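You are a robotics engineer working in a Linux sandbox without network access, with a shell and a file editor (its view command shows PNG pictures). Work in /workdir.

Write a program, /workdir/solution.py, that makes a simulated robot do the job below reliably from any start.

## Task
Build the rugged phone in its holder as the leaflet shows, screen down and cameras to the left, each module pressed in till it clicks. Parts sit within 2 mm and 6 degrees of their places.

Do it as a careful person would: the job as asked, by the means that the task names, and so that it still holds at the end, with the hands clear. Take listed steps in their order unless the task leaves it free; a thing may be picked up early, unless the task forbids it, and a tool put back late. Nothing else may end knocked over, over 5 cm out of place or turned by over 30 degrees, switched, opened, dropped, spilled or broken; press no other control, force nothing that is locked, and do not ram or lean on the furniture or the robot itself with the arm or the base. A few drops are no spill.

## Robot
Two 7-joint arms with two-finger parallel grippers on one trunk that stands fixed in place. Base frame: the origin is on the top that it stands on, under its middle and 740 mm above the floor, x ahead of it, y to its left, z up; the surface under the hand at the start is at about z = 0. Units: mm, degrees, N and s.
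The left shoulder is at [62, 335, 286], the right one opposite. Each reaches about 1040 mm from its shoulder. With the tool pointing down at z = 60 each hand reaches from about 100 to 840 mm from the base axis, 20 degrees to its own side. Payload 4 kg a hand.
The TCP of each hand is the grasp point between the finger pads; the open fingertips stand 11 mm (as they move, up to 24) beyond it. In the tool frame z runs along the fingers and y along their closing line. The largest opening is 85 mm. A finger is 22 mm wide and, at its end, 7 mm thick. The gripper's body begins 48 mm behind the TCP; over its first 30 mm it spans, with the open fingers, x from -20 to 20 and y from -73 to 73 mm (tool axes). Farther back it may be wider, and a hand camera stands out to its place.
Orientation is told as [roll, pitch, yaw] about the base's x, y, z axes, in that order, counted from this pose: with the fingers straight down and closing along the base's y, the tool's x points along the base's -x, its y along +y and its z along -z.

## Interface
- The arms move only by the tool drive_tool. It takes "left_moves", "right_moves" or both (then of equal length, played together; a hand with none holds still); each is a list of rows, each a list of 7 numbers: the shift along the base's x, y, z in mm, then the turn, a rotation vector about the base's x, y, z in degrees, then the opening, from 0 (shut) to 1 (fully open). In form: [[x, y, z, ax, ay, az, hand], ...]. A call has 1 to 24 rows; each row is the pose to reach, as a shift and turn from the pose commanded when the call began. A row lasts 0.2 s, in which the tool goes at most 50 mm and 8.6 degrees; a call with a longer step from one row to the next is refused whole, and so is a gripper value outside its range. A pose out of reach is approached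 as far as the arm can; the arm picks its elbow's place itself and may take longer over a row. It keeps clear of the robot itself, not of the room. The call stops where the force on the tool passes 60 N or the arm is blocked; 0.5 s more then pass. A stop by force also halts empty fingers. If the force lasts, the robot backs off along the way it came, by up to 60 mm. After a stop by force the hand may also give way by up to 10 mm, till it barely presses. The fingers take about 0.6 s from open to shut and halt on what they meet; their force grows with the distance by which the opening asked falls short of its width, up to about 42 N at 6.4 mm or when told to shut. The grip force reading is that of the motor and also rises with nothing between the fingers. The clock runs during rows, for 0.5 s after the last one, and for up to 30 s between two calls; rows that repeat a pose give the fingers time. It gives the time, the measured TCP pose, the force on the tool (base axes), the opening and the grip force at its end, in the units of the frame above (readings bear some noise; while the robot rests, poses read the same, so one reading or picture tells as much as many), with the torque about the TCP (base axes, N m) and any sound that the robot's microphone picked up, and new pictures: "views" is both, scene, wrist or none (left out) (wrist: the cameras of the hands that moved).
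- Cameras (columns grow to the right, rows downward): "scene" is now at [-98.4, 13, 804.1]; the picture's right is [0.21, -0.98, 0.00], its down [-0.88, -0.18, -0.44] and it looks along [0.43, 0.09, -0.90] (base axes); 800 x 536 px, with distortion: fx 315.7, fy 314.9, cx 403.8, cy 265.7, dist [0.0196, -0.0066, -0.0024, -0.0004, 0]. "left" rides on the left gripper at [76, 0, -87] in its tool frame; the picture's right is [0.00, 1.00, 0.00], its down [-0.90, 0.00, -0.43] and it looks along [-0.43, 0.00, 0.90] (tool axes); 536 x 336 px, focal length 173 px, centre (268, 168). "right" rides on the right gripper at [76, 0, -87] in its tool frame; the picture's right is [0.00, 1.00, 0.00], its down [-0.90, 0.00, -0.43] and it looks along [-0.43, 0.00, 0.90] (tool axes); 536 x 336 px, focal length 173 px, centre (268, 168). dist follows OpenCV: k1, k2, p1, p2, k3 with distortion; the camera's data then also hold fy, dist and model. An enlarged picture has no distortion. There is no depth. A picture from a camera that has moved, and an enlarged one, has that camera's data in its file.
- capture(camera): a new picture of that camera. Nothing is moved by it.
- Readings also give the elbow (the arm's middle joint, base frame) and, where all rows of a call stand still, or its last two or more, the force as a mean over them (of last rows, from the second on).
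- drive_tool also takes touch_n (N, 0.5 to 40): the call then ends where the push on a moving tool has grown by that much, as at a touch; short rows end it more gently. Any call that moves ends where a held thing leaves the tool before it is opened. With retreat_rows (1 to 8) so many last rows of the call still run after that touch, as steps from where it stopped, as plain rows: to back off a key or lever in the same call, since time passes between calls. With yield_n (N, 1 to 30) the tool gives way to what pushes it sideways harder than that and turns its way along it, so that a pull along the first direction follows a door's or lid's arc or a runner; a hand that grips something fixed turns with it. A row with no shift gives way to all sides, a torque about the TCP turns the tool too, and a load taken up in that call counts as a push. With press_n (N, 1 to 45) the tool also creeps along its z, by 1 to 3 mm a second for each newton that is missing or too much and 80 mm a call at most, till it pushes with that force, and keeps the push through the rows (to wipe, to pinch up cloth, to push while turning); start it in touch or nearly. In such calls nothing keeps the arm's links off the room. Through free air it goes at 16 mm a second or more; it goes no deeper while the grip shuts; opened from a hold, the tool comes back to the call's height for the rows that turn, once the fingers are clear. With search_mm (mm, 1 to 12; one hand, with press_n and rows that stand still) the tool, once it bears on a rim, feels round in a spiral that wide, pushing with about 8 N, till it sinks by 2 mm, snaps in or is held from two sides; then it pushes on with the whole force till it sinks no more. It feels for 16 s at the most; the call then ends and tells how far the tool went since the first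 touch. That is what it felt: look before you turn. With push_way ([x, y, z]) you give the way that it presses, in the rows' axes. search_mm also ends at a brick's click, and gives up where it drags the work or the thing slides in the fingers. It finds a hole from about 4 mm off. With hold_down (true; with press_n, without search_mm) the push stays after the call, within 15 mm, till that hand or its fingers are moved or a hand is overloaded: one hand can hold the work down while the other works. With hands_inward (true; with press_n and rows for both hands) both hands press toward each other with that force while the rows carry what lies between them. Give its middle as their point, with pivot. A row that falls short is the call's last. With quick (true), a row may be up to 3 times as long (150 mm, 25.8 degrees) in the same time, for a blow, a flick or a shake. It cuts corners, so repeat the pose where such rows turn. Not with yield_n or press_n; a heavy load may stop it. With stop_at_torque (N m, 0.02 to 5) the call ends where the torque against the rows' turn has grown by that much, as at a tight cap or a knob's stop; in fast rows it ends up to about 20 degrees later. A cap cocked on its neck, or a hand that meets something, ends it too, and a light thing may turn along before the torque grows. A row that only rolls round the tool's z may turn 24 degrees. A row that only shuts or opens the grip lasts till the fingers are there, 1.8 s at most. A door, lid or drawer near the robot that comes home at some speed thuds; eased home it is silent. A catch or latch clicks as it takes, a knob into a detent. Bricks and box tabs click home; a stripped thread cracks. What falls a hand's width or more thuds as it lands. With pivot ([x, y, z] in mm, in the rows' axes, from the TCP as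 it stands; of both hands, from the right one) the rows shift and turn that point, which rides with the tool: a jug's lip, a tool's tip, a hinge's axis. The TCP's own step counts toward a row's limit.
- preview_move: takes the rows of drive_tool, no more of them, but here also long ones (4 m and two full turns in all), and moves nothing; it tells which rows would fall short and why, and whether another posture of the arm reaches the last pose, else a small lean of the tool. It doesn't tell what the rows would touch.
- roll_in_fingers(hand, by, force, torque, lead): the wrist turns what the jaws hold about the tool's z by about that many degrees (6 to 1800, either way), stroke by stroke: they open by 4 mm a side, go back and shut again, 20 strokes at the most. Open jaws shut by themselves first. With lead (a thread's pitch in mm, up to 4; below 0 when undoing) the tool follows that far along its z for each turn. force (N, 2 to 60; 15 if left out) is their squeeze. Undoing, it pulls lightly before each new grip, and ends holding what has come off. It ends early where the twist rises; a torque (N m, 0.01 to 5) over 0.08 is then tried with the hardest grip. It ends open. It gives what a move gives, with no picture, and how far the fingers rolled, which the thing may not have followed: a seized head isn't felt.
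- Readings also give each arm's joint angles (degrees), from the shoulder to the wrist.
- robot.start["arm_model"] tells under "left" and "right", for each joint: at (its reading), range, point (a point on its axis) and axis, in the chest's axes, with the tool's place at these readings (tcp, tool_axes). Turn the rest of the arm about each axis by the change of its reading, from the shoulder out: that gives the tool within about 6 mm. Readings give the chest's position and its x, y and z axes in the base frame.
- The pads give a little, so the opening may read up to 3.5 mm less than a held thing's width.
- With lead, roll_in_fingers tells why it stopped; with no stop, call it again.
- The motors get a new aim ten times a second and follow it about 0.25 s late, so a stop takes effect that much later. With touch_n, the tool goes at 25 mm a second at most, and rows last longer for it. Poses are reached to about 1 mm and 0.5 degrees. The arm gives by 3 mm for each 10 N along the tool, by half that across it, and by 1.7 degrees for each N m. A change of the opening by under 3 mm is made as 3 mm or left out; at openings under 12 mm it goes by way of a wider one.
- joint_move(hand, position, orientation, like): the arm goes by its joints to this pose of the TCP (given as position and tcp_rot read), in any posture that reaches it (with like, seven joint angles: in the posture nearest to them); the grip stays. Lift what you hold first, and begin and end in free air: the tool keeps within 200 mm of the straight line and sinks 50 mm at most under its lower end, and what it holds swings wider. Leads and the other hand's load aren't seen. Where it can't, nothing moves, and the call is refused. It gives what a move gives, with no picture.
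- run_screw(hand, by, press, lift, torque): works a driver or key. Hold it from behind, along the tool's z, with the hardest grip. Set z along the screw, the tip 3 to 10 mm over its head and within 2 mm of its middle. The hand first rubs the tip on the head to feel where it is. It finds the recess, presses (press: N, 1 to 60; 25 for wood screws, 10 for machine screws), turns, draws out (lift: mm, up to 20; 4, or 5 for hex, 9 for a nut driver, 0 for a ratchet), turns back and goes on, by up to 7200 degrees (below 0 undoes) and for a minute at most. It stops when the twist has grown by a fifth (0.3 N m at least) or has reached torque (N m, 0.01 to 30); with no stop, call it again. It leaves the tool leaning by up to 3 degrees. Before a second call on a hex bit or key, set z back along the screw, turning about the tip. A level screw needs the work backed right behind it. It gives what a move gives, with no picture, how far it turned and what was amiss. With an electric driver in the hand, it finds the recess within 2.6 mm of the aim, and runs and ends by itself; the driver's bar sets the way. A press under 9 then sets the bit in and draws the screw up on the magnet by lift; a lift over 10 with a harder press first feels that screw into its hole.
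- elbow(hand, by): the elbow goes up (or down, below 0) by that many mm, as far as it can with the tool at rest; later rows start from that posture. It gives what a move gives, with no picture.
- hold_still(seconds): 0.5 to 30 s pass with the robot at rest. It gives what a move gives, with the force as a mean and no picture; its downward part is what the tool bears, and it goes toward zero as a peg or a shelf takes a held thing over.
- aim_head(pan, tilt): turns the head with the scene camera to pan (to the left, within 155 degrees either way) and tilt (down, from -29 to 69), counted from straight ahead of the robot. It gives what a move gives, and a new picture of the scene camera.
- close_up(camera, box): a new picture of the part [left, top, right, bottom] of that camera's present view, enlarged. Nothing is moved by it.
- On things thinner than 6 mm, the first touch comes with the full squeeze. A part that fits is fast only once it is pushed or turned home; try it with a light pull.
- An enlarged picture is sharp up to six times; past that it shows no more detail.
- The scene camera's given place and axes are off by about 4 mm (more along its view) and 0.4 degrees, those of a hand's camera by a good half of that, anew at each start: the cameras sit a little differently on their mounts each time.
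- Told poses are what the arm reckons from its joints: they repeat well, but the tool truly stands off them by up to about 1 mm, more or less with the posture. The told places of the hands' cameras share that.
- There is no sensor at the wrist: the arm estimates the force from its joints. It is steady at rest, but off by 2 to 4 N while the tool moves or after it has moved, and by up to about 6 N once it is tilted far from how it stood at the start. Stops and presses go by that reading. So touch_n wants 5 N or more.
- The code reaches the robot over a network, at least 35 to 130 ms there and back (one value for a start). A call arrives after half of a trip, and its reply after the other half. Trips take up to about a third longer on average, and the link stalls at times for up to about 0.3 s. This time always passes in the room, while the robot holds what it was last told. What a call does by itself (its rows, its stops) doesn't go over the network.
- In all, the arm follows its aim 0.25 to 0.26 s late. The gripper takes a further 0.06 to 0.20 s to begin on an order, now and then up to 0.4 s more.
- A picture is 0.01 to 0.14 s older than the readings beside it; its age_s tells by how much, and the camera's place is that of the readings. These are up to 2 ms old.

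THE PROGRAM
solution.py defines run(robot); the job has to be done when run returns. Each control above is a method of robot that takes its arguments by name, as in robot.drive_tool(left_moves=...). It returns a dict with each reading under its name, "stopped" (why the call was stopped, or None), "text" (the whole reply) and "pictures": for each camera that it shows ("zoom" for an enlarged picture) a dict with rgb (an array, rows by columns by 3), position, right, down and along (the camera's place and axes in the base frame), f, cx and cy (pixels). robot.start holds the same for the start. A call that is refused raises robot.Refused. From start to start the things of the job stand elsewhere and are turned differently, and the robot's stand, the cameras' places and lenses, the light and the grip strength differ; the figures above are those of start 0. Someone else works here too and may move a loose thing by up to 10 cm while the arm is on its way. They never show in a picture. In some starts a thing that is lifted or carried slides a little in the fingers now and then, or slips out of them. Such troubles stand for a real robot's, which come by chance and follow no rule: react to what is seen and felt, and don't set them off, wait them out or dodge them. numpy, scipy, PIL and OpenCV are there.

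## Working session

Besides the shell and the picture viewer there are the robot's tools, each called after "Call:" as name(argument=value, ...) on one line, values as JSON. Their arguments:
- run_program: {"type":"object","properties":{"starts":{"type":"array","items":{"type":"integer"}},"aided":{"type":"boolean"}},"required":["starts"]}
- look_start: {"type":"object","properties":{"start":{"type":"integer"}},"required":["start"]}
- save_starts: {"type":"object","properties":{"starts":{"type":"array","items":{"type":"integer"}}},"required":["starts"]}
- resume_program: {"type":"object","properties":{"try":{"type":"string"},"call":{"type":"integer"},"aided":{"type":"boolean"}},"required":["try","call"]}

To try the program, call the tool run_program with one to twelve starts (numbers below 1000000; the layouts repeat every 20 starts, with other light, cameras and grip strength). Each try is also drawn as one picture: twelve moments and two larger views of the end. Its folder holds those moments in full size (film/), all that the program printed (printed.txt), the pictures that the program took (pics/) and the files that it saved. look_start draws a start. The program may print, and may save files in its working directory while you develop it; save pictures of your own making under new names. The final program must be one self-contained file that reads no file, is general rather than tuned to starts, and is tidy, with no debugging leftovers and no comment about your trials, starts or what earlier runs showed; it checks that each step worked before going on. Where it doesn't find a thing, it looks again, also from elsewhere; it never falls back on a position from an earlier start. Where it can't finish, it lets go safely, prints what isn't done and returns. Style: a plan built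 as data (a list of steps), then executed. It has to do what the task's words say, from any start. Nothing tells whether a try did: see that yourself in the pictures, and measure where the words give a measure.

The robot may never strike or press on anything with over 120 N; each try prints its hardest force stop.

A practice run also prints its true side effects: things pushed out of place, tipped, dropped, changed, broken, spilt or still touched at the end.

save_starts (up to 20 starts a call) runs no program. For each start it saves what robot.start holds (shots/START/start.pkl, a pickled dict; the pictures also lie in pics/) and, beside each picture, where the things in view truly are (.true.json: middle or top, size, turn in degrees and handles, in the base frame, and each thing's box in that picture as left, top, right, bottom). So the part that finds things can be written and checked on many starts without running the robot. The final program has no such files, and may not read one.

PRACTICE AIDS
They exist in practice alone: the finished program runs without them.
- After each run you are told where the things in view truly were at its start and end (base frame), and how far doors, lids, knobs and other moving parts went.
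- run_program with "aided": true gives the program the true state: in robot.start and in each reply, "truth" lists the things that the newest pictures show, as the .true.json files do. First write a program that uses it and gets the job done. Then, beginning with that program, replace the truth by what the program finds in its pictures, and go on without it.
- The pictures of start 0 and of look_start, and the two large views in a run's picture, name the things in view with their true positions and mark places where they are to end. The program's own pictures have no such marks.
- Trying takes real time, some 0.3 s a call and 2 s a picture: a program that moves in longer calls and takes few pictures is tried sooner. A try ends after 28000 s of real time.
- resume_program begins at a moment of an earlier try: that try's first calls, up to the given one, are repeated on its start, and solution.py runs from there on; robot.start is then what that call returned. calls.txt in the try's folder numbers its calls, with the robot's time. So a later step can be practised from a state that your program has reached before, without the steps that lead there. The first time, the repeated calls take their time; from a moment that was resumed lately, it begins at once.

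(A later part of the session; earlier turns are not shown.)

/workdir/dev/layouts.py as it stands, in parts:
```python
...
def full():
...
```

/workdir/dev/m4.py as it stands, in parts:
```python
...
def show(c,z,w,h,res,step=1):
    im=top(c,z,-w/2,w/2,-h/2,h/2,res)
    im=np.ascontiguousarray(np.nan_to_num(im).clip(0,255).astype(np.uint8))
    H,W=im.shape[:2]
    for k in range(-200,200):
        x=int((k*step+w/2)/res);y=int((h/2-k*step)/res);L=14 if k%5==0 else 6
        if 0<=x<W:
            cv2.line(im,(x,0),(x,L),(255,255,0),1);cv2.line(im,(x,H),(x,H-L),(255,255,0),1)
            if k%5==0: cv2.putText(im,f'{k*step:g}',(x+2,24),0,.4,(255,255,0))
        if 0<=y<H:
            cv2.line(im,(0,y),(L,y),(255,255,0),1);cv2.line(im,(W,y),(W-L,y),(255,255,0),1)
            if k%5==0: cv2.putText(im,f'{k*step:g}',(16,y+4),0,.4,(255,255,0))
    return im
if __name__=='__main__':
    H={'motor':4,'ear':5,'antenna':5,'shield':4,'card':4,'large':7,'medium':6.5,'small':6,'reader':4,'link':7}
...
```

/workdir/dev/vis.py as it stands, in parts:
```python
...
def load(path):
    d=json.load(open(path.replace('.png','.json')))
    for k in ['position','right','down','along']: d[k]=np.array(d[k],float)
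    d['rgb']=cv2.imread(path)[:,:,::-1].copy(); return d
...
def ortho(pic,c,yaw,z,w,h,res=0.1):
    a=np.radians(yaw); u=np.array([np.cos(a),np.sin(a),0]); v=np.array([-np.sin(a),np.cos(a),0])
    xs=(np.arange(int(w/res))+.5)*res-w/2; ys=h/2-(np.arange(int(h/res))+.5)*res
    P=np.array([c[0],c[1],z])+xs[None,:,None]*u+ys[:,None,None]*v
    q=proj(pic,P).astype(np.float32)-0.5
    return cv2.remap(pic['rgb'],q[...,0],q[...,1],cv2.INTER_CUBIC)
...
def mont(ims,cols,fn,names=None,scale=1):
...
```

View /workdir/pics/a.png

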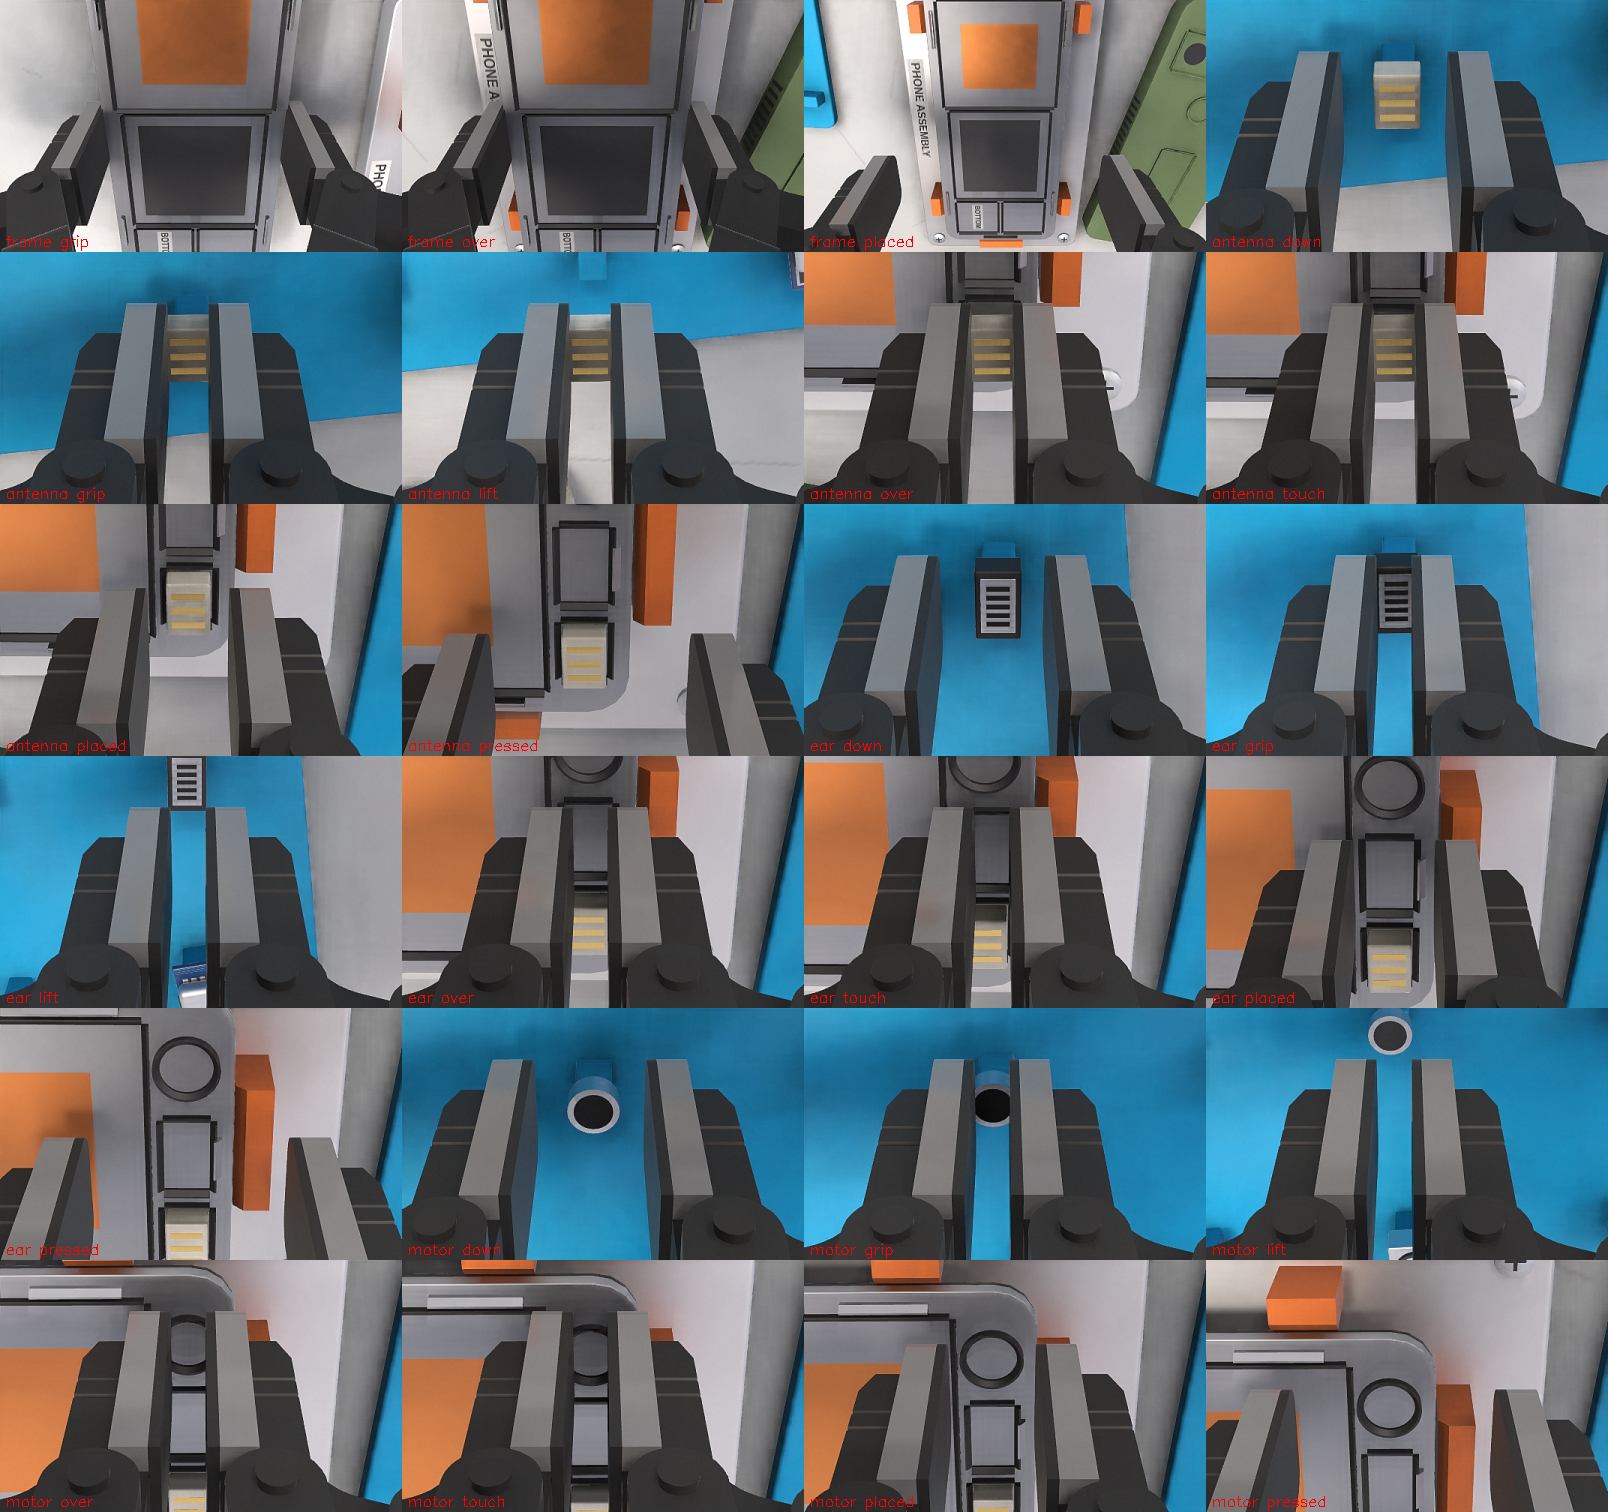

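```bash
cd /workdir/dev; python layouts.py; python - <<'EOF'
from layouts import *
T=full()
for s,t in enumerate(T):
    o=[]
    for n,p in t.items():
        best=None
        for side in (1,-1):
            d=np.array([p[0]-60,p[1]-330*side]);r=np.hypot(*d)
            need=max(0,232-r)-max(0,r-718)
            th=np.degrees(np.arcsin(np.clip(need/309.5,-1,1)))
            a=np.radians(p[2]);u=np.array([np.cos(a),np.sin(a)])
            c=(abs(th),side,th*(d@u)/r,th*(d[1]*u[0]-d[0]*u[1])/r)
            if best is None or c[0]<best[0]: best=c
        if best[0]>0: o.append(f"{n[:12]}:{'LR'[best[1]<0]} {best[0]:.0f}(u{best[2]:.0f},v{best[3]:.0f})")
    print(s,t.get('screen frame'),t.get('green back cover'),'; '.join(o))
EOF
```

```text
0 loudspeaker:210/484 card:174/536 large:207/589 medium:138/640 phone:543/213 charging:616/170 link:229/531 ribbon:666/241 camera:679/173 earpiece:200/641 vibration:148/588
1 loudspeaker:132/720 link:209/767!! fingerprint:187/721!! card:166/771!! vibration:208/824!!
2 earpiece:189/644 charge:244/681 card:226/523 large:221/602 medium:140/610 phone:597/173 charging:670/150 ribbon:717/232 camera:734/175!! vibration:181/566
3 camera:457/235
4 vibration:217/666 loudspeaker:229/562 card:217/614 medium:229/718 charging:603/214 camera:657/182
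5 phone:616/172 charging:692/171 camera:754/209!!
6 earpiece:186/671 charge:242/713 card:219/552 large:216/632 medium:135/632 phone:612/236 charging:684/221 vibration:174/591 camera:748/244!!
7 loudspeaker:141/752!! card:189/801!! small:223/718 charging:455/240 link:212/777!! camera:517/205 fingerprint:176/733!! vibration:239/850!!
8 loudspeaker:237/537 card:230/589 phone:588/174 charging:664/176 vibration:234/641 camera:724/214!!
9 screen:448/232 earpiece:140/522 antenna:164/542 charge:113/571 copper:215/517 large:184/490 medium:185/476 charging:699/242 link:236/459 vibration:220/441
10 earpiece:217/691 card:236/572 large:243/653 medium:162/652 phone:638/230 charging:710/225 vibration:196/611
11 vibration:176/599 earpiece:180/680 main:615/243 charge:234/727!! card:222/566 large:214/646 medium:133/635 phone:611/160 charging:687/160 camera:748/200!!
12 loudspeaker:226/689 card:214/731!! medium:227/819!! charging:462/229 camera:525/185 vibration:214/775!!
13 earpiece:210/678 card:238/559 large:239/640 medium:158/638 phone:577/235 charging:617/164 ribbon:698/198 vibration:195/598 camera:667/125 grip:741/242!!
14 vibration:218/811!! loudspeaker:129/713 card:171/761!! small:230/679 link:205/738!! fingerprint:175/693 camera:486/220
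15 camera:646/217
16 loudspeaker:228/665 camera:668/229
17 vibration:167/756!! loudspeaker:118/653 card:135/704 large:215/753!! medium:207/808!! small:242/652 link:189/695 fingerprint:180/649 camera:524/217
18 vibration:208/812!! loudspeaker:136/708 card:168/760!! link:213/753!! fingerprint:193/707
19 earpiece:243/720 main:608/230 loudspeaker:243/552 card:212/599 medium:181/695 phone:627/147 charging:701/174 vibration:190/647 camera:757/225!!
0 [247. -41. -91.] [ 460. -107.  -91.] 
1 [240. 130. -67.] [464. 255. -73.] loudspeaker:R 0(u0,v-0); red power li:L 4(u-2,v4); fingerprint :R 0(u0,v0); card module:R 10(u10,v-1); vibration co:L 4(u-4,v2)
2 [ 247.  -31. -104.] [ 475.  -76. -108.] camera windo:L 3(u-3,v-0)
3 [186. 244. -81.] None 
4 [220.  -3. -95.] None 
5 [228. -21. -74.] [478.  31. -87.] camera windo:R 4(u2,v4)
6 [ 209.  -41. -108.] [462.  15. -83.] 
7 [212. 200. -64.] [483. 125. -95.] loudspeaker:R 6(u6,v2); card module:L 8(u-7,v3); small camera:R 0(u0,v0); red power li:L 4(u-3,v2); fingerprint :R 3(u3,v1)
8 [ 214.   -9. -104.] [486. -42. -98.] camera windo:L 1(u-1,v0)
9 [ 138. -111.  -17.] [350.  35. -55.] 
10 [252. -71. -70.] [473.   0. -86.] 
11 [ 231.  -71. -102.] [469. -34. -91.] camera windo:L 6(u-6,v0)
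12 [ 184.  129. -117.] [416. 126. -92.] card module:R 2(u2,v-2); medium camer:L 1(u-0,v1); vibration co:L 3(u-1,v3)
13 [236. -35. -80.] [467. -46. -80.] 
14 [218. 171. -53.] None vibration co:L 3(u-2,v1); card module:R 8(u8,v2); red power li:R 4(u4,v1)
15 [256.  85. -94.] [ 473.   10. -103.] 
16 [206.   8. -91.] None 
17 [205. 151. -83.] None vibration co:R 7(u7,v1); large camera:L 3(u-2,v3); medium camer:L 5(u-4,v2)
18 [212. 207. -76.] None vibration co:L 4(u-4,v2); card module:R 8(u8,v-0); red power li:L 3(u-2,v3)
19 [234.  30. -84.] [485. -42. -97.] camera windo:R 1(u1,v1)
```

```bash
cd /workdir/dev; python - <<'EOF'
import pickle,numpy as np
s=pickle.load(open('../shots/0/start.pkl','rb'))
for h in('left','right'):
    m=s['arm_model'][h]
    print(m if not isinstance(m,dict) else {k:(v if k!='joints' else None) for k,v in m.items()})
    if isinstance(m,dict) and 'joints' in m:
        for j in m['joints']: print(j)
EOF
python - <<'EOF'
from m4 import *
P=pickle.load(open('localcams.pkl','rb'))
C=P['board']
print([ (c['position'].round(0), c['f']) for c in C])
mont([show(c,2,56,58,1/13) for c in (C[0],C[1])],2,'../pics/a.png')
EOF
```

```text
{'at': [21.75, 25.81, -19.08, 79.97, 8.44, 75.61, 138.84], 'range': [[-175.0, 175.0], [-126.0, 126.0], [-175.0, 175.0], [2.0, 145.0], [-175.0, 175.0], [-117.0, 117.0], [-175.0, 175.0]], 'point': [[60.0, 330.0, -128.3], [62.0, 335.0, 0.0], [149.4, 307.0, 189.4], [230.5, 268.1, 379.7], [378.5, 130.3, 328.9], [455.7, 62.7, 302.6], [455.5, 62.5, 135.1]], 'axis': [[0.0, 0.0, -1.0], [0.3706, 0.9288, 0.0], [0.4043, -0.1613, 0.9003], [0.6236, 0.7687, -0.1423], [0.7292, -0.6376, -0.2483], [0.6582, 0.7529, -0.0002], [0.0, -0.0002, -1.0]], 'slides': [False, False, False, False, False, False, False], 'tcp': [455.5, 62.5, -6.9], 'tool_axes':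 [[-1.0, 0.0, 0.0], [0.0, 1.0, -0.0002], [0.0, -0.0002, -1.0]]}
{'at': [-38.45, 37.54, -81.43, 89.19, 37.09, 85.49, 135.73], 'range': [[-175.0, 175.0], [-126.0, 126.0], [-175.0, 175.0], [2.0, 145.0], [-175.0, 175.0], [-117.0, 117.0], [-175.0, 175.0]], 'point': [[60.0, -330.0, -128.3], [56.7, -334.2, 0.0], [153.1, -418.9, 166.9], [250.1, -494.8, 337.5], [395.7, -345.9, 324.8], [471.2, -272.1, 316.4], [470.8, -271.9, 148.9]], 'axis': [[0.0, 0.0, 1.0], [0.6218, 0.7832, 0.0], [-0.4772, 0.3788, -0.793], [-0.5214, 0.6043, 0.6025], [-0.7141, -0.6955, 0.0796], [-0.6976, 0.7165, 0.0016], [0.0018, -0.0006, 1.0]], 'slides': [False, False, False, False, False, False, False], 'tcp': [470.5, -271.8, 6.9], 'tool_axes': [[-1.0, 0.0005, 0.0018], [0.0005, 1.0, 0.0006], [-0.0018, 0.0006, -1.0]]}
[(array([-72., -21., 115.]), 840.7), (array([  1., -76., 116.]), 844.3), (array([ 75., -16., 115.]), 839.4), (array([  2., -26., 116.]), 619.7), (array([-86., -35., 116.]), 1035.8), (array([-58., -10., 115.]), 1035.0), (array([ 62., -30., 116.]), 1035.8), (array([ 88.,  -4., 114.]), 1035.8)]
```

View /workdir/pics/a.png

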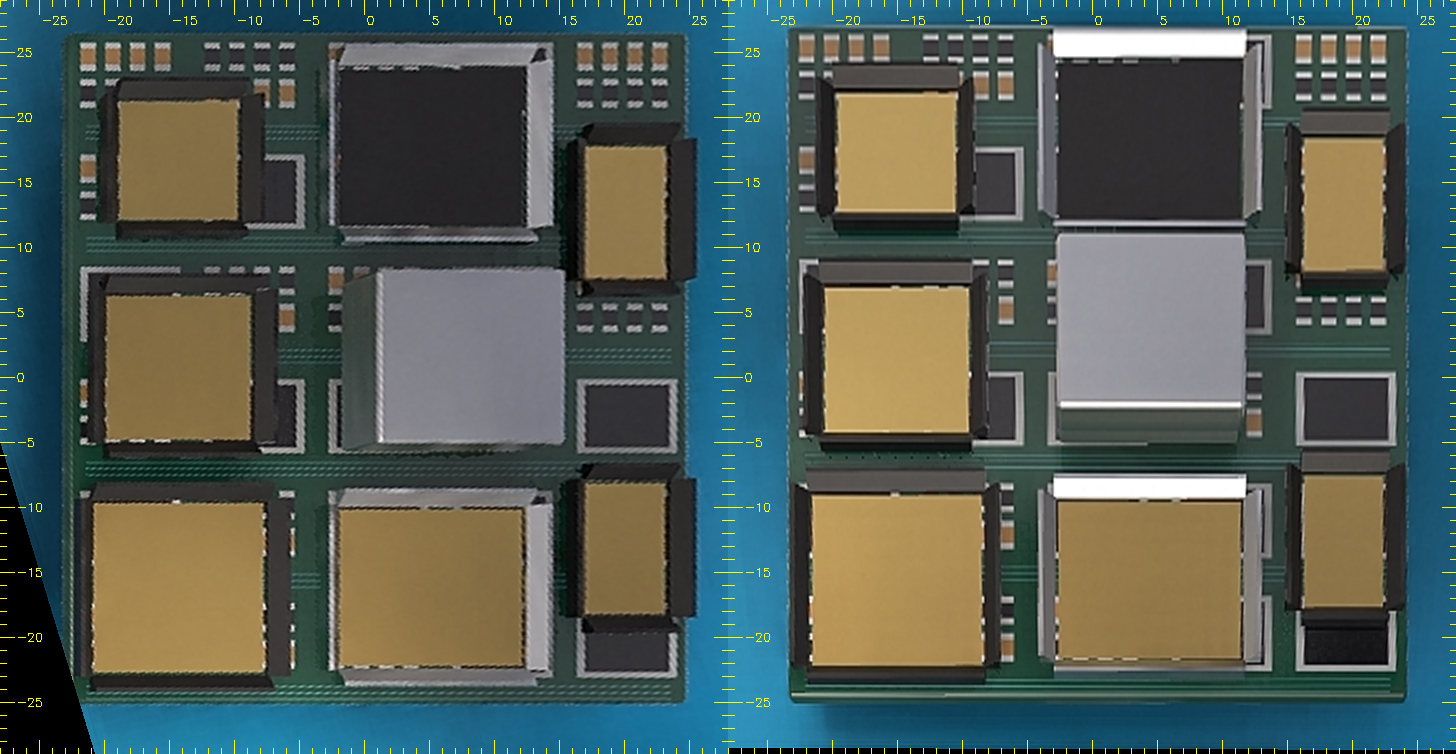

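```bash
cd /workdir/dev; python - <<'EOF'
from vis import *
ims=[cv2.imread(f'../shots/{s}/pics/000_scene.png')[:,:,::-1] for s in range(20)]
mont(ims,4,'../pics/a.png',list(range(20)),scale=.5)
for s in range(20):
    d=pickle.load(open(f'../shots/{s}/start.pkl','rb'))
    print(s,d['left_position'],d['left_tcp_rot'][2],d['right_position'],d['right_tcp_rot'][2],np.round(d['pictures']['scene']['position']),d['head pan, tilt'])
EOF
```

```text
0 [455.7, 62.3, 278.9] 0.0 [470.5, -272.0, 292.6] 0.0 [-98.  13. 804.] [11.9, 63.6]
1 [426.5, 459.6, 339.0] 0.0 [375.0, 23.6, 255.8] -0.1 [-92.  17. 811.] [14.1, 57.9]
2 [543.1, 33.3, 334.9] 0.0 [509.9, -371.8, 252.5] 0.0 [-94.  -4. 807.] [-3.2, 61.2]
3 [476.9, 552.5, 256.2] 0.0 [376.2, 10.8, 263.1] 0.0 [-99.  13. 804.] [12.2, 64.3]
4 [433.6, 153.4, 271.5] 0.0 [467.4, -277.2, 346.3] 0.0 [-94.   2. 807.] [1.9, 61.3]
5 [440.8, 131.3, 259.8] 0.0 [404.3, -219.5, 348.5] 0.0 [-95.  -0. 806.] [-0.2, 61.6]
6 [443.7, 118.5, 306.1] -0.1 [470.4, -272.0, 314.4] 0.0 [-105.  -12.  799.] [-11.9, 68.8]
7 [347.3, 498.1, 351.7] -0.1 [375.8, 17.8, 261.1] 0.0 [-100.   20.  804.] [18.2, 63.6]
8 [537.7, 80.3, 333.4] 0.0 [466.0, -279.7, 298.2] 0.0 [-95.  -8. 806.] [-6.8, 61.9]
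9 [538.0, 75.7, 299.5] 0.1 [421.4, -444.7, 312.8] 0.0 [-101.   -8.  801.] [-8.1, 66.6]
10 [365.8, 86.1, 338.9] -0.1 [451.2, -302.9, 316.5] 0.0 [-96.  -6. 806.] [-5.7, 62.2]
11 [444.2, 117.4, 301.8] -0.1 [376.1, -264.6, 335.9] 0.0 [-104.   -1.  799.] [-1.4, 68.8]
12 [403.8, 479.4, 349.3] 0.0 [375.6, 21.4, 322.5] 0.0 [-100.   26.  806.] [23.8, 61.7]
13 [454.3, 70.0, 241.9] 0.0 [464.3, -282.4, 249.7] 0.0 [-96.   3. 805.] [2.6, 62.7]
14 [448.4, 615.8, 299.0] 0.0 [376.2, 10.9, 290.0] 0.0 [-106.   30.  803.] [28.8, 64.6]
15 [513.7, 178.0, 264.3] 0.0 [436.5, -144.1, 299.7] 0.0 [-102.   -9.  801.] [-9.3, 67.0]
16 [480.0, 252.9, 256.1] -0.1 [490.3, -234.5, 307.1] -0.1 [-96.   2. 805.] [1.9, 63.1]
17 [470.9, 414.0, 244.3] 0.0 [376.1, -9.6, 296.3] 0.0 [-101.   21.  804.] [19.8, 63.6]
18 [415.7, 469.2, 300.8] 0.0 [370.4, 62.6, 252.5] 0.0 [-99.  30. 809.] [26.4, 59.4]
19 [454.6, 70.0, 248.3] -0.1 [447.4, -307.6, 317.1] 0.1 [-94.  -3. 807.] [-2.8, 60.7]
```

View /workdir/pics/a.png

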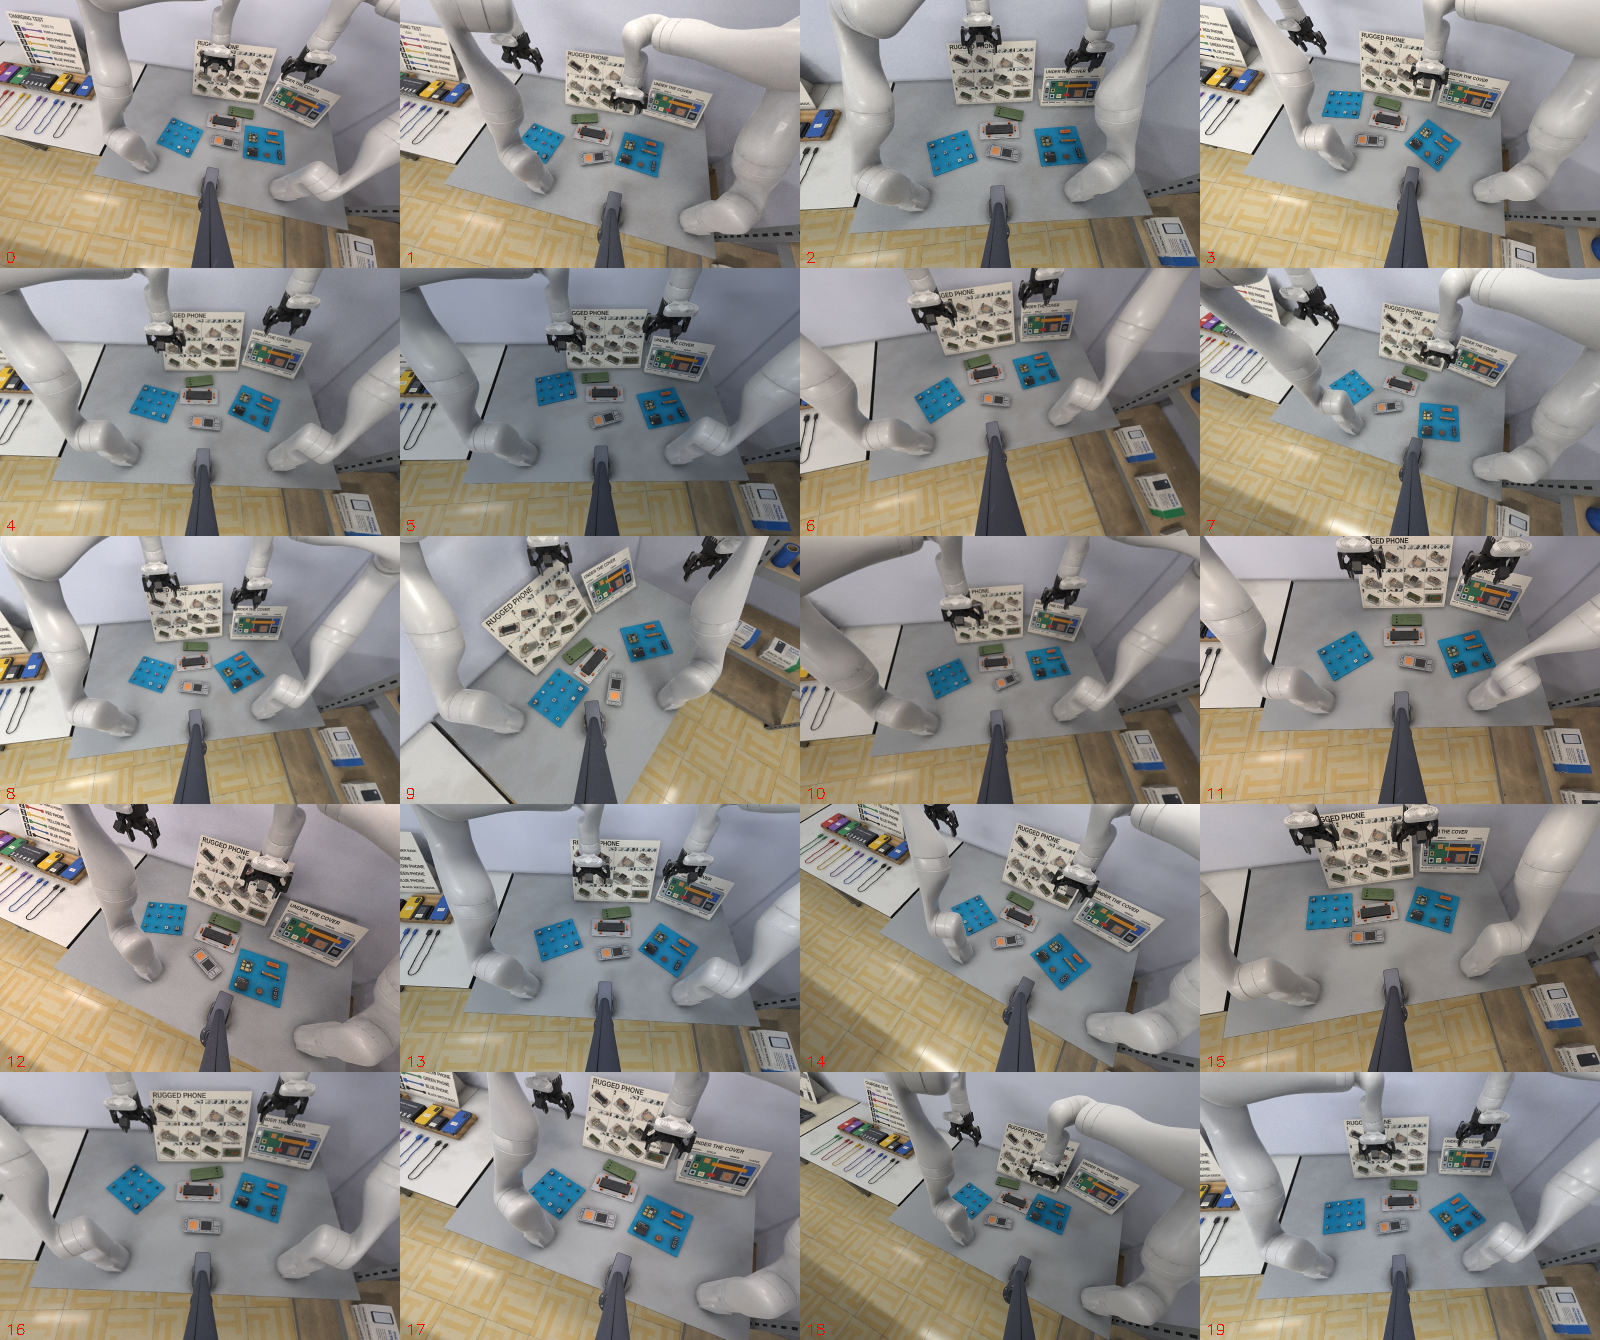

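```bash
cd /workdir/dev; python - <<'EOF'
from vis import *
ims=[]
L=[0,3,9,14,18,7]
for s in L:
    p=load(f'../shots/{s}/pics/000_scene.png')
    im=ortho(p,(300,0),-90,0,1800,1100,3.0); im=np.ascontiguousarray(im)
    for y in range(-800,900,200):
        c=int(300-y/3); cv2.line(im,(c,0),(c,366),(255,0,0),1); cv2.putText(im,str(y),(c+2,12),0,.4,(255,0,0))
    for x in range(-200,900,200):
        r=int(183-(x-300)/3); cv2.line(im,(0,r),(600,r),(255,0,0),1); cv2.putText(im,str(x),(2,r-2),0,.4,(255,0,0))
    ims.append(im)
mont(ims,3,'../pics/a.png',L)
EOF
```

```text
(no output)
```

View /workdir/pics/a.png

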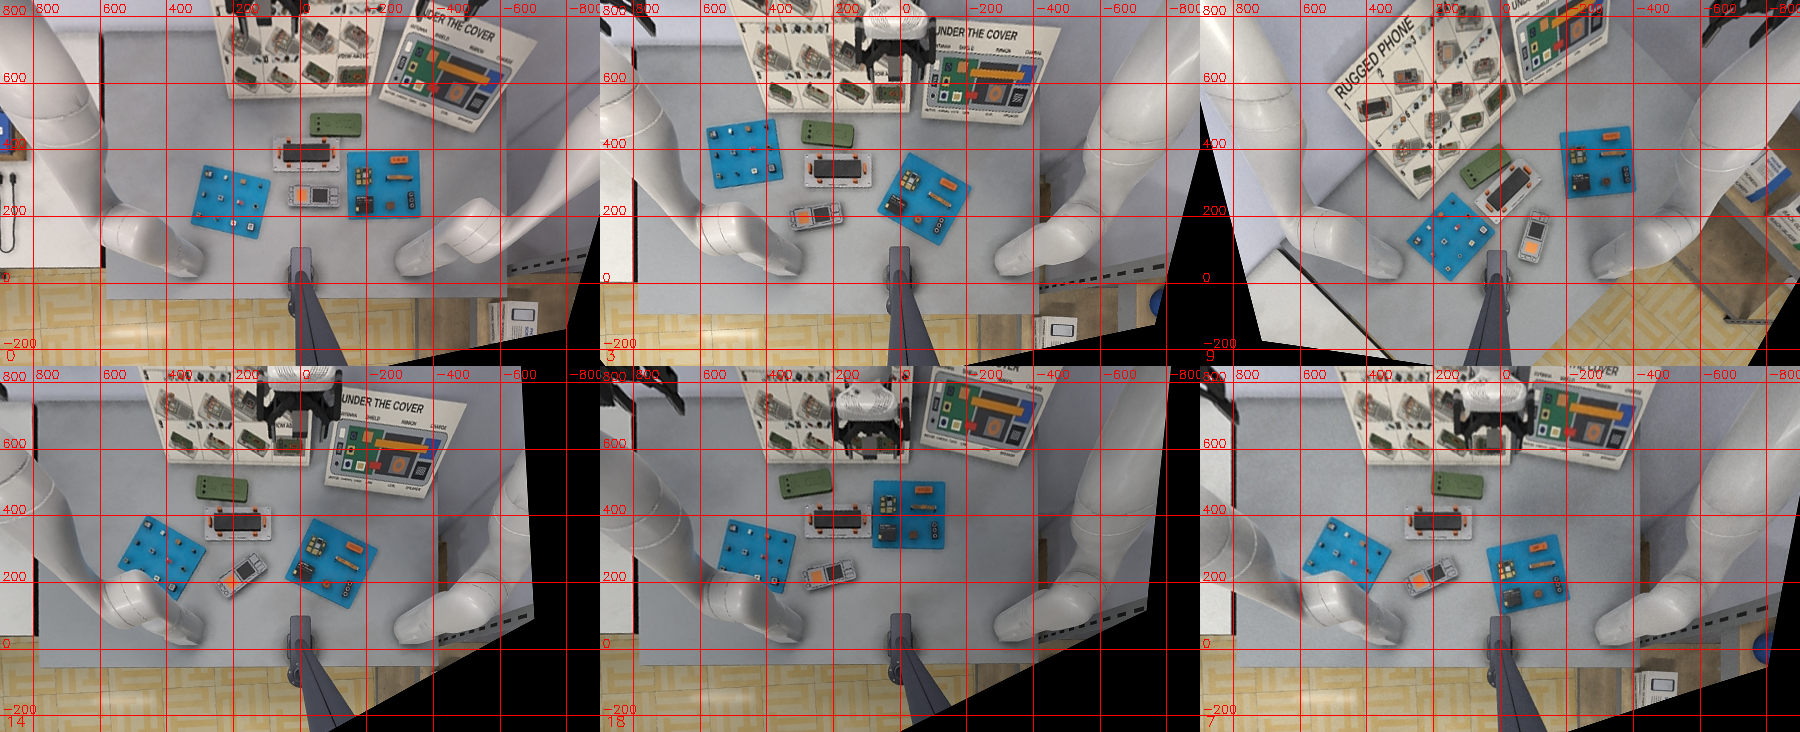

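```bash
mkdir -p /workdir/src; cd /workdir/src; cat > 0_head.py <<'EOF'
"""Builds the rugged phone in its holder, part by part, in the order of the leaflet.

Every part is found in pictures, gripped near the fingertips, set on its seat, looked at and then
pressed with the shut fingertips till it clicks. Lengths are in mm, angles in degrees. A part's own
frame has u along the phone (cameras at -u), v across it and z up from the part's foot.
"""
from dataclasses import dataclass
from functools import cached_property

import cv2
import numpy as np
from scipy.optimize import least_squares
from scipy.spatial.transform import Rotation


# ---------------------------------------------------------------- geometry

def turn(vector):
    """The rotation matrix of a rotation vector."""
    return Rotation.from_rotvec(vector, degrees=True).as_matrix()


def turn_vector(matrix):
    return Rotation.from_matrix(matrix).as_rotvec(degrees=True)


def wrap(angle, period=360.0):
    return (angle + period / 2) % period - period / 2


class Pose:
    """A rigid frame: its origin p, and its axes as the columns of R."""

    def __init__(self, p=(0, 0, 0), R=np.eye(3)):
        self.p, self.R = np.array(p, float), np.array(R, float)

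    @staticmethod
    def level(x, y, z, yaw=0.0):
        return Pose((x, y, z), turn((0, 0, yaw)))

    def __matmul__(self, other):
        return Pose(self.apply(other.p), self.R @ other.R)

    def apply(self, points):
        return np.asarray(points, float) @ self.R.T + self.p

    def inverse(self):
        return Pose(-self.p @ self.R, self.R.T)

    def shifted(self, by):
        return Pose(self.p + by, self.R)

    def nudged(self, by):
        """This frame after a shift and a turn (six numbers) in its own axes."""
        return self @ Pose(by[:3], turn(by[3:6]))

    @property
    def yaw(self):
        return np.degrees(np.arctan2(self.R[1, 0], self.R[0, 0]))

    @property
    def tilt(self):
        return np.degrees(np.arccos(min(1.0, self.R[2, 2])))


EOF
cat > 2_vision.py <<'EOF'
# ---------------------------------------------------------------- pictures

class View:
    """An enlarged picture with the pose of its camera (axes: right, down, along)."""

    def __init__(self, picture, camera, blinds=()):
        self.rgb = np.asarray(picture["rgb"], np.uint8)
        self.f = picture["f"]
        self.centre = np.array([picture["cx"], picture["cy"]])
        self.size = np.array(self.rgb.shape[1::-1])
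        self.camera = camera
        self.blinds = list(blinds)

    @cached_property
    def smooth(self):
        return cv2.GaussianBlur(self.rgb.astype(np.float32), (0, 0), 0.9)

    def project(self, points):
        local = (points - self.camera.p) @ self.camera.R
        return self.centre + self.f * local[..., :2] / np.maximum(local[..., 2:], 1.0)

    def contains(self, pixels, margin=0):
        return np.all((pixels > margin) & (pixels < self.size - margin), axis=-1)

    def sample(self, pixels):
        at = (pixels - 0.5).astype(np.float32)
        return cv2.remap(self.smooth, at[..., 0], at[..., 1], cv2.INTER_LINEAR,
                         borderMode=cv2.BORDER_REPLICATE)

    def pixels_per_mm(self, point):
        return self.f / ((point - self.camera.p) @ self.camera.R[:, 2])

    def shows(self, points, solids=()):
        """Which points lie in the picture with no finger and none of the solids before them."""
        free = self.contains(self.project(points), 4)
        for pose, half in [*self.blinds, *solids]:
            local = pose.inverse()
            start = local.apply(self.camera.p)
            ray = local.apply(points) - start
            ray[np.abs(ray) < 1e-9] = 1e-9
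            a, b = (-half - start) / ray, (half - start) / ray
            enter, leave = np.minimum(a, b).max(1), np.maximum(a, b).min(1)
            free &= ~((enter < leave) & (enter < 0.998) & (leave > 0))
        return free

    def trace(self, points, tangents):
        """Where edge points come to lie in the picture, and the directions along and across them."""
        pixels = self.project(points)
        along = self.project(points + 0.1 * tangents) - pixels
        along /= np.maximum(np.linalg.norm(along, axis=1, keepdims=True), 1e-9)
        return pixels, along, along[:, ::-1] * [1, -1]

    def find_edges(self, points, tangents, reach):
        """The nearest strong edge across each point: its pixel, its normal and whether there is one."""
        pixels, along, across = self.trace(points, tangents)
        steps = np.arange(-np.ceil(reach) - 1.5, np.ceil(reach) + 1.6, 0.5)
        line = pixels[:, None] + across[:, None] * steps[:, None]
        profile = np.mean([self.sample(line + along[:, None] * k) for k in (-2, 0, 2)], axis=0)
        slope = np.linalg.norm(profile[:, 2:] - profile[:, :-2], axis=2)
        before, middle, after, steps = slope[:, :-2], slope[:, 1:-1], slope[:, 2:], steps[2:-2]
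        peaks = middle * (middle >= before) * (middle >= after) * np.exp(-(steps / reach) ** 2)
        best = (np.arange(len(points)), peaks.argmax(1))
        a, b, c = before[best], middle[best], after[best]
        offset = steps[best[1]] + 0.25 * np.clip((a - c) / np.minimum(a - 2 * b + c, -1e-6), -1, 1)
        return pixels + across * offset[:, None], across, (peaks[best] > 0) & (b > EDGE_SLOPE)

    def best_shift(self, points, tangents, radius):
        """The shift in pixels that lays the most edge points on edges of the picture."""
        pixels, _, across = self.trace(points, tangents)
        dx, dy = (cv2.Sobel(self.smooth, cv2.CV_32F, *order) / 8 for order in ((1, 0), (0, 1)))
        span = (2 * radius + 1,) * 2
        votes = 0
        for pixel, normal in zip(pixels - 0.5, across):
            slope = sum(cv2.getRectSubPix(d, span, tuple(pixel)) * n for d, n in zip((dx, dy), normal))
            votes = votes + np.tanh(np.linalg.norm(slope, axis=2) / (2 * EDGE_SLOPE))
        row, column = np.unravel_index(cv2.GaussianBlur(votes, (0, 0), 1.0).argmax(), span)
        return np.array([column - radius, row - radius], float)


EDGE_SLOPE = 3.5


def align(views, edges_at, spread, reaches):
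    """Fits a model's edges to pictures.

    edges_at(x) gives points and tangents for each view; x starts at zero and is expected to stay
    within about `spread`. Returns x and the share of the points that lie on an edge.
    """
    x = np.zeros(len(spread))
    for reach in reaches:
        found = [view.find_edges(*edges, reach) for view, edges in zip(views, edges_at(x))]

        def gaps(x):
            return np.concatenate([((view.project(points) - pixels) * normals).sum(1)[good]
                                   for view, (points, _), (pixels, normals, good)
                                   in zip(views, edges_at(x), found)])

        soft = max(0.5, reach / 4)

        def costs(x):
            gap = gaps(x)
            return np.r_[np.sign(gap) * np.sqrt(np.log1p((gap / soft) ** 2)) * EDGE_WEIGHT, x / spread]

        x = least_squares(costs, x, x_scale=spread, max_nfev=15).x
    return x, np.sum(np.abs(gaps(x)) < 1.0) / sum(len(good) for *_, good in found)


EDGE_WEIGHT = 0.7


def line_edge(start, end, count):
    start, end = np.array(start, float), np.array(end, float)
    points = start + (end - start) * ((np.arange(count) + 0.5) / count)[:, None]
    return points, np.tile((end - start) / np.linalg.norm(end - start), (count, 1))


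def join(edges):
    return np.vstack([points for points, _ in edges]), np.vstack([tangents for _, tangents in edges])


def carried(pose, edges):
    return pose.apply(edges[0]), edges[1] @ pose.R.T


# ---------------------------------------------------------------- fingers

PAD_HALF_WIDTH, PAD_LENGTH, PAD_THICKNESS, PAD_FACING, PAD_CORNER = 10.95, 37.4, 6.57, 1.58, 4.9


def tip_reach(opening):
    """How far the fingertips stand beyond the TCP."""
    return np.sqrt(57.5 ** 2 - (opening / 2 - 5.5) ** 2) - 33.2


def pad_edges(opening):
    """The edges of the finger pads that the hand camera sees, in the tool frame."""
    x, tip, root = PAD_HALF_WIDTH, tip_reach(opening), tip_reach(opening) - PAD_LENGTH
    corner_x, corner_z = x - 0.17 * PAD_CORNER, tip - 0.45 * PAD_CORNER
    edges = []
    for side in (-1, 1):
        face, seam, back = (side * (opening / 2 + depth) for depth in (0, PAD_FACING, PAD_THICKNESS))
        edges += [line_edge((x, back, tip - 6), (x, back, tip - 10), 4),
                  line_edge((x, seam, tip - 6), (x, seam, root + 2), 12),
                  line_edge((-x, face, tip - 6), (-x, face, root + 5), 12),
                  line_edge((-5, face, tip), (5, face, tip), 6),
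                  line_edge((x, seam + 0.6 * side, root), (x, back - 2 * side, root), 5),
                  line_edge((corner_x, face + 0.7 * side, corner_z), (corner_x, back - 0.7 * side, corner_z), 6)]
    return join(edges)


def calibrate_mount(views, openings):
    """The hand camera's pose in the tool frame, from pictures of the fingers at several openings."""
    told = views[0].camera
    pads = [pad_edges(opening) for opening in openings]
    shifts = []
    for view, edges in zip(views, pads):
        scale = view.pixels_per_mm(edges[0].mean(0))
        shifts.append(view.best_shift(*edges, int(6 * scale)) / scale)
    rough = told.nudged(np.r_[-np.median(shifts, axis=0), np.zeros(4)])

    def edges_at(x):
        seen = told @ rough.nudged(x).inverse()
        return [carried(seen, pad_edges(opening + slack)) for opening, slack in zip(openings, x[6:])]

    spread = np.r_[3, 3, 3, 0.4, 0.4, 0.4, np.full(len(views), 0.4)]
    x, support = align(views, edges_at, spread, (10, 6, 4, 2.5, 2))
    return rough.nudged(x), support


EOF
cd ../dev; cat > lib.py <<'EOF'
import glob,pickle,sys
for _f in sorted(glob.glob('/workdir/src/[0-2]_*.py')): exec(compile(open(_f).read(),_f,'exec'))
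from vis import save,mont
np.set_printoptions(precision=2, suppress=True, linewidth=170)
def toldcam(p): return Pose(p['position'],np.c_[p['right'],p['down'],p['along']])
def toolof(p): return Pose(p['tcp'],p['R'])
def overlay(v,P,scale=1,col=(255,0,255)):
    im=cv2.resize(v.rgb,None,fx=scale,fy=scale,interpolation=cv2.INTER_CUBIC)
    for q in v.project(P)*scale:
        if abs(q).max()<5000: cv2.circle(im,(int((q[0]-.5)*16),int((q[1]-.5)*16)),14,col,-1,cv2.LINE_AA,4)
    return im
def mounts(S):
    M={}
    for h in('left','right'):
        F=S['fingers_'+h]; told=toolof(F[0]).inverse()@toldcam(F[0])
        V=[View(p,told) for p in F]
        M[h],sup=calibrate_mount(V,[p['w'] for p in F])
        d=told.inverse()@M[h]
        print(h,'told',told.p,'fit',M[h].p,turn_vector(d.R),sup)
    return M
EOF
python - <<'EOF'
from lib import *
import time
S=pickle.load(open('../runs/006_start15/survey.pkl','rb'))
t=time.time();M=mounts(S);print(time.time()-t)
for p in S['board'][:4]: print((toolof(p).inverse()@toldcam(p)).p, turn_vector((toolof(p).inverse()@toldcam(p)).R))
EOF
```

```text
left told [ 75.3   0.6 -87.7] fit [ 75.56   2.1  -90.57] [-0.1   0.04  0.07] 1.0
right told [ 76.15   0.72 -88.03] fit [ 77.03  -0.24 -86.54] [ 0.42 -0.11 -0.09] 0.9962962962962963
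0.43395471572875977
[ 76.24   0.85 -87.97] [-20.03 -19.99  88.4 ]
[ 76.26   0.87 -88.07] [-19.97 -19.97  88.35]
[ 76.2    0.88 -88.26] [-19.99 -20.    88.32]
[ 76.32   0.94 -87.77] [-20.02 -20.01  88.32]
```

```bash
cd /workdir/dev; cat > bundle.py <<'EOF'
from lib import *
S=pickle.load(open('../runs/006_start15/survey.pkl','rb'))
M=mounts(S)
T={'motor': [359.9,270.3,-99.0], 'ear': [425.5,317.7,-101.4], 'antenna': [483.4,261.2,-101.2], 'charge': [487.2,313.0,-89.9], 'speaker': [352.1,166.6,-92.8], 'shield': [479.7,209.3,-96.2], 'card': [355.9,218.4,-88.7], 'large': [421.6,265.6,-95.4], 'medium': [363.5,322.1,-101.6], 'link': [417.3,207.9,-94.6],'reader': [413.6,162.0,-100.0], 'small': [475.8,157.4,-93.9],
'board': [400.1,-192.2,-116.8],'cell': [325.8,-153.3,-118.4], 'coil': [287.0,-218.8,-115.4], 'ribbon': [345.1,-280.6,-119.4], 'window': [270.9,-280.2,-113.4], 'grip': [391.0,-304.8,-116.6],'cover':[473,10,-103],'holder':[373.1,30.2,-90],'frame':[256.47,84.6,-93.92]}
def views_of(n): return [View(p,toolof(p)@M[p['hand']]) for p in S[n]]
def pose_of(n): return Pose.level(*T[n][:2],0 if n in('cover','holder') else 13,T[n][2])
def topim(v,pose,z,u0,u1,v0,v1,res):
    U=np.arange(u0,u1,res)+res/2;V=np.arange(v1,v0,-res)-res/2
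    P=np.zeros((len(V),len(U),3));P[...,0]=U[None];P[...,1]=V[:,None];P[...,2]=z
    q=(v.project(pose.apply(P))-.5).astype(np.float32)
    return cv2.remap(v.rgb,q[...,0],q[...,1],cv2.INTER_CUBIC)
def ruled(im,u0,v1,res,step=1):
    im=np.ascontiguousarray(im);H,W=im.shape[:2]
    for k in range(-200,200):
        x=int((k*step-u0)/res);y=int((v1-k*step)/res);L=14 if k%5==0 else 6
        if 0<=x<W:
            cv2.line(im,(x,0),(x,L),(255,255,0),1);cv2.line(im,(x,H),(x,H-L),(255,255,0),1)
            if k%5==0: cv2.putText(im,f'{k*step:g}',(x+2,24),0,.4,(255,255,0))
        if 0<=y<H:
            cv2.line(im,(0,y),(L,y),(255,255,0),1);cv2.line(im,(W,y),(W-L,y),(255,255,0),1)
            if k%5==0: cv2.putText(im,f'{k*step:g}',(16,y+4),0,.4,(255,255,0))
    return im
def show(v,pose,z,w,h,res,step=1): return ruled(topim(v,pose,z,-w/2,w/2,-h/2,h/2,res),-w/2,h/2,res,step)
if __name__=='__main__':
    ims=[]
    for n,z,w,h,res,sel in [('charge',2,28,28,1/14,(0,1,2,3)),('link',7,28,28,1/14,(0,1,2,3)),('cell',6,56,56,1/7,(0,1,2,3)),('coil',3,35,35,1/11.2,(0,1,2,3))]:
        V=views_of(n)
        ims+=[show(V[i],pose_of(n),z,w,h,res) for i in sel]
    mont(ims,4,'../pics/a.png')
EOF
python bundle.py
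```

```text
left told [ 75.3   0.6 -87.7] fit [ 75.56   2.1  -90.57] [-0.1   0.04  0.07] 1.0
right told [ 76.15   0.72 -88.03] fit [ 77.03  -0.24 -86.54] [ 0.42 -0.11 -0.09] 0.9962962962962963Traceback (most recent call last):
  File "/workdir/dev/bundle.py", line 29, in <module>
    ims+=[show(V[i],pose_of(n),z,w,h,res) for i in sel]
               ~^^^
IndexError: list index out of range
```

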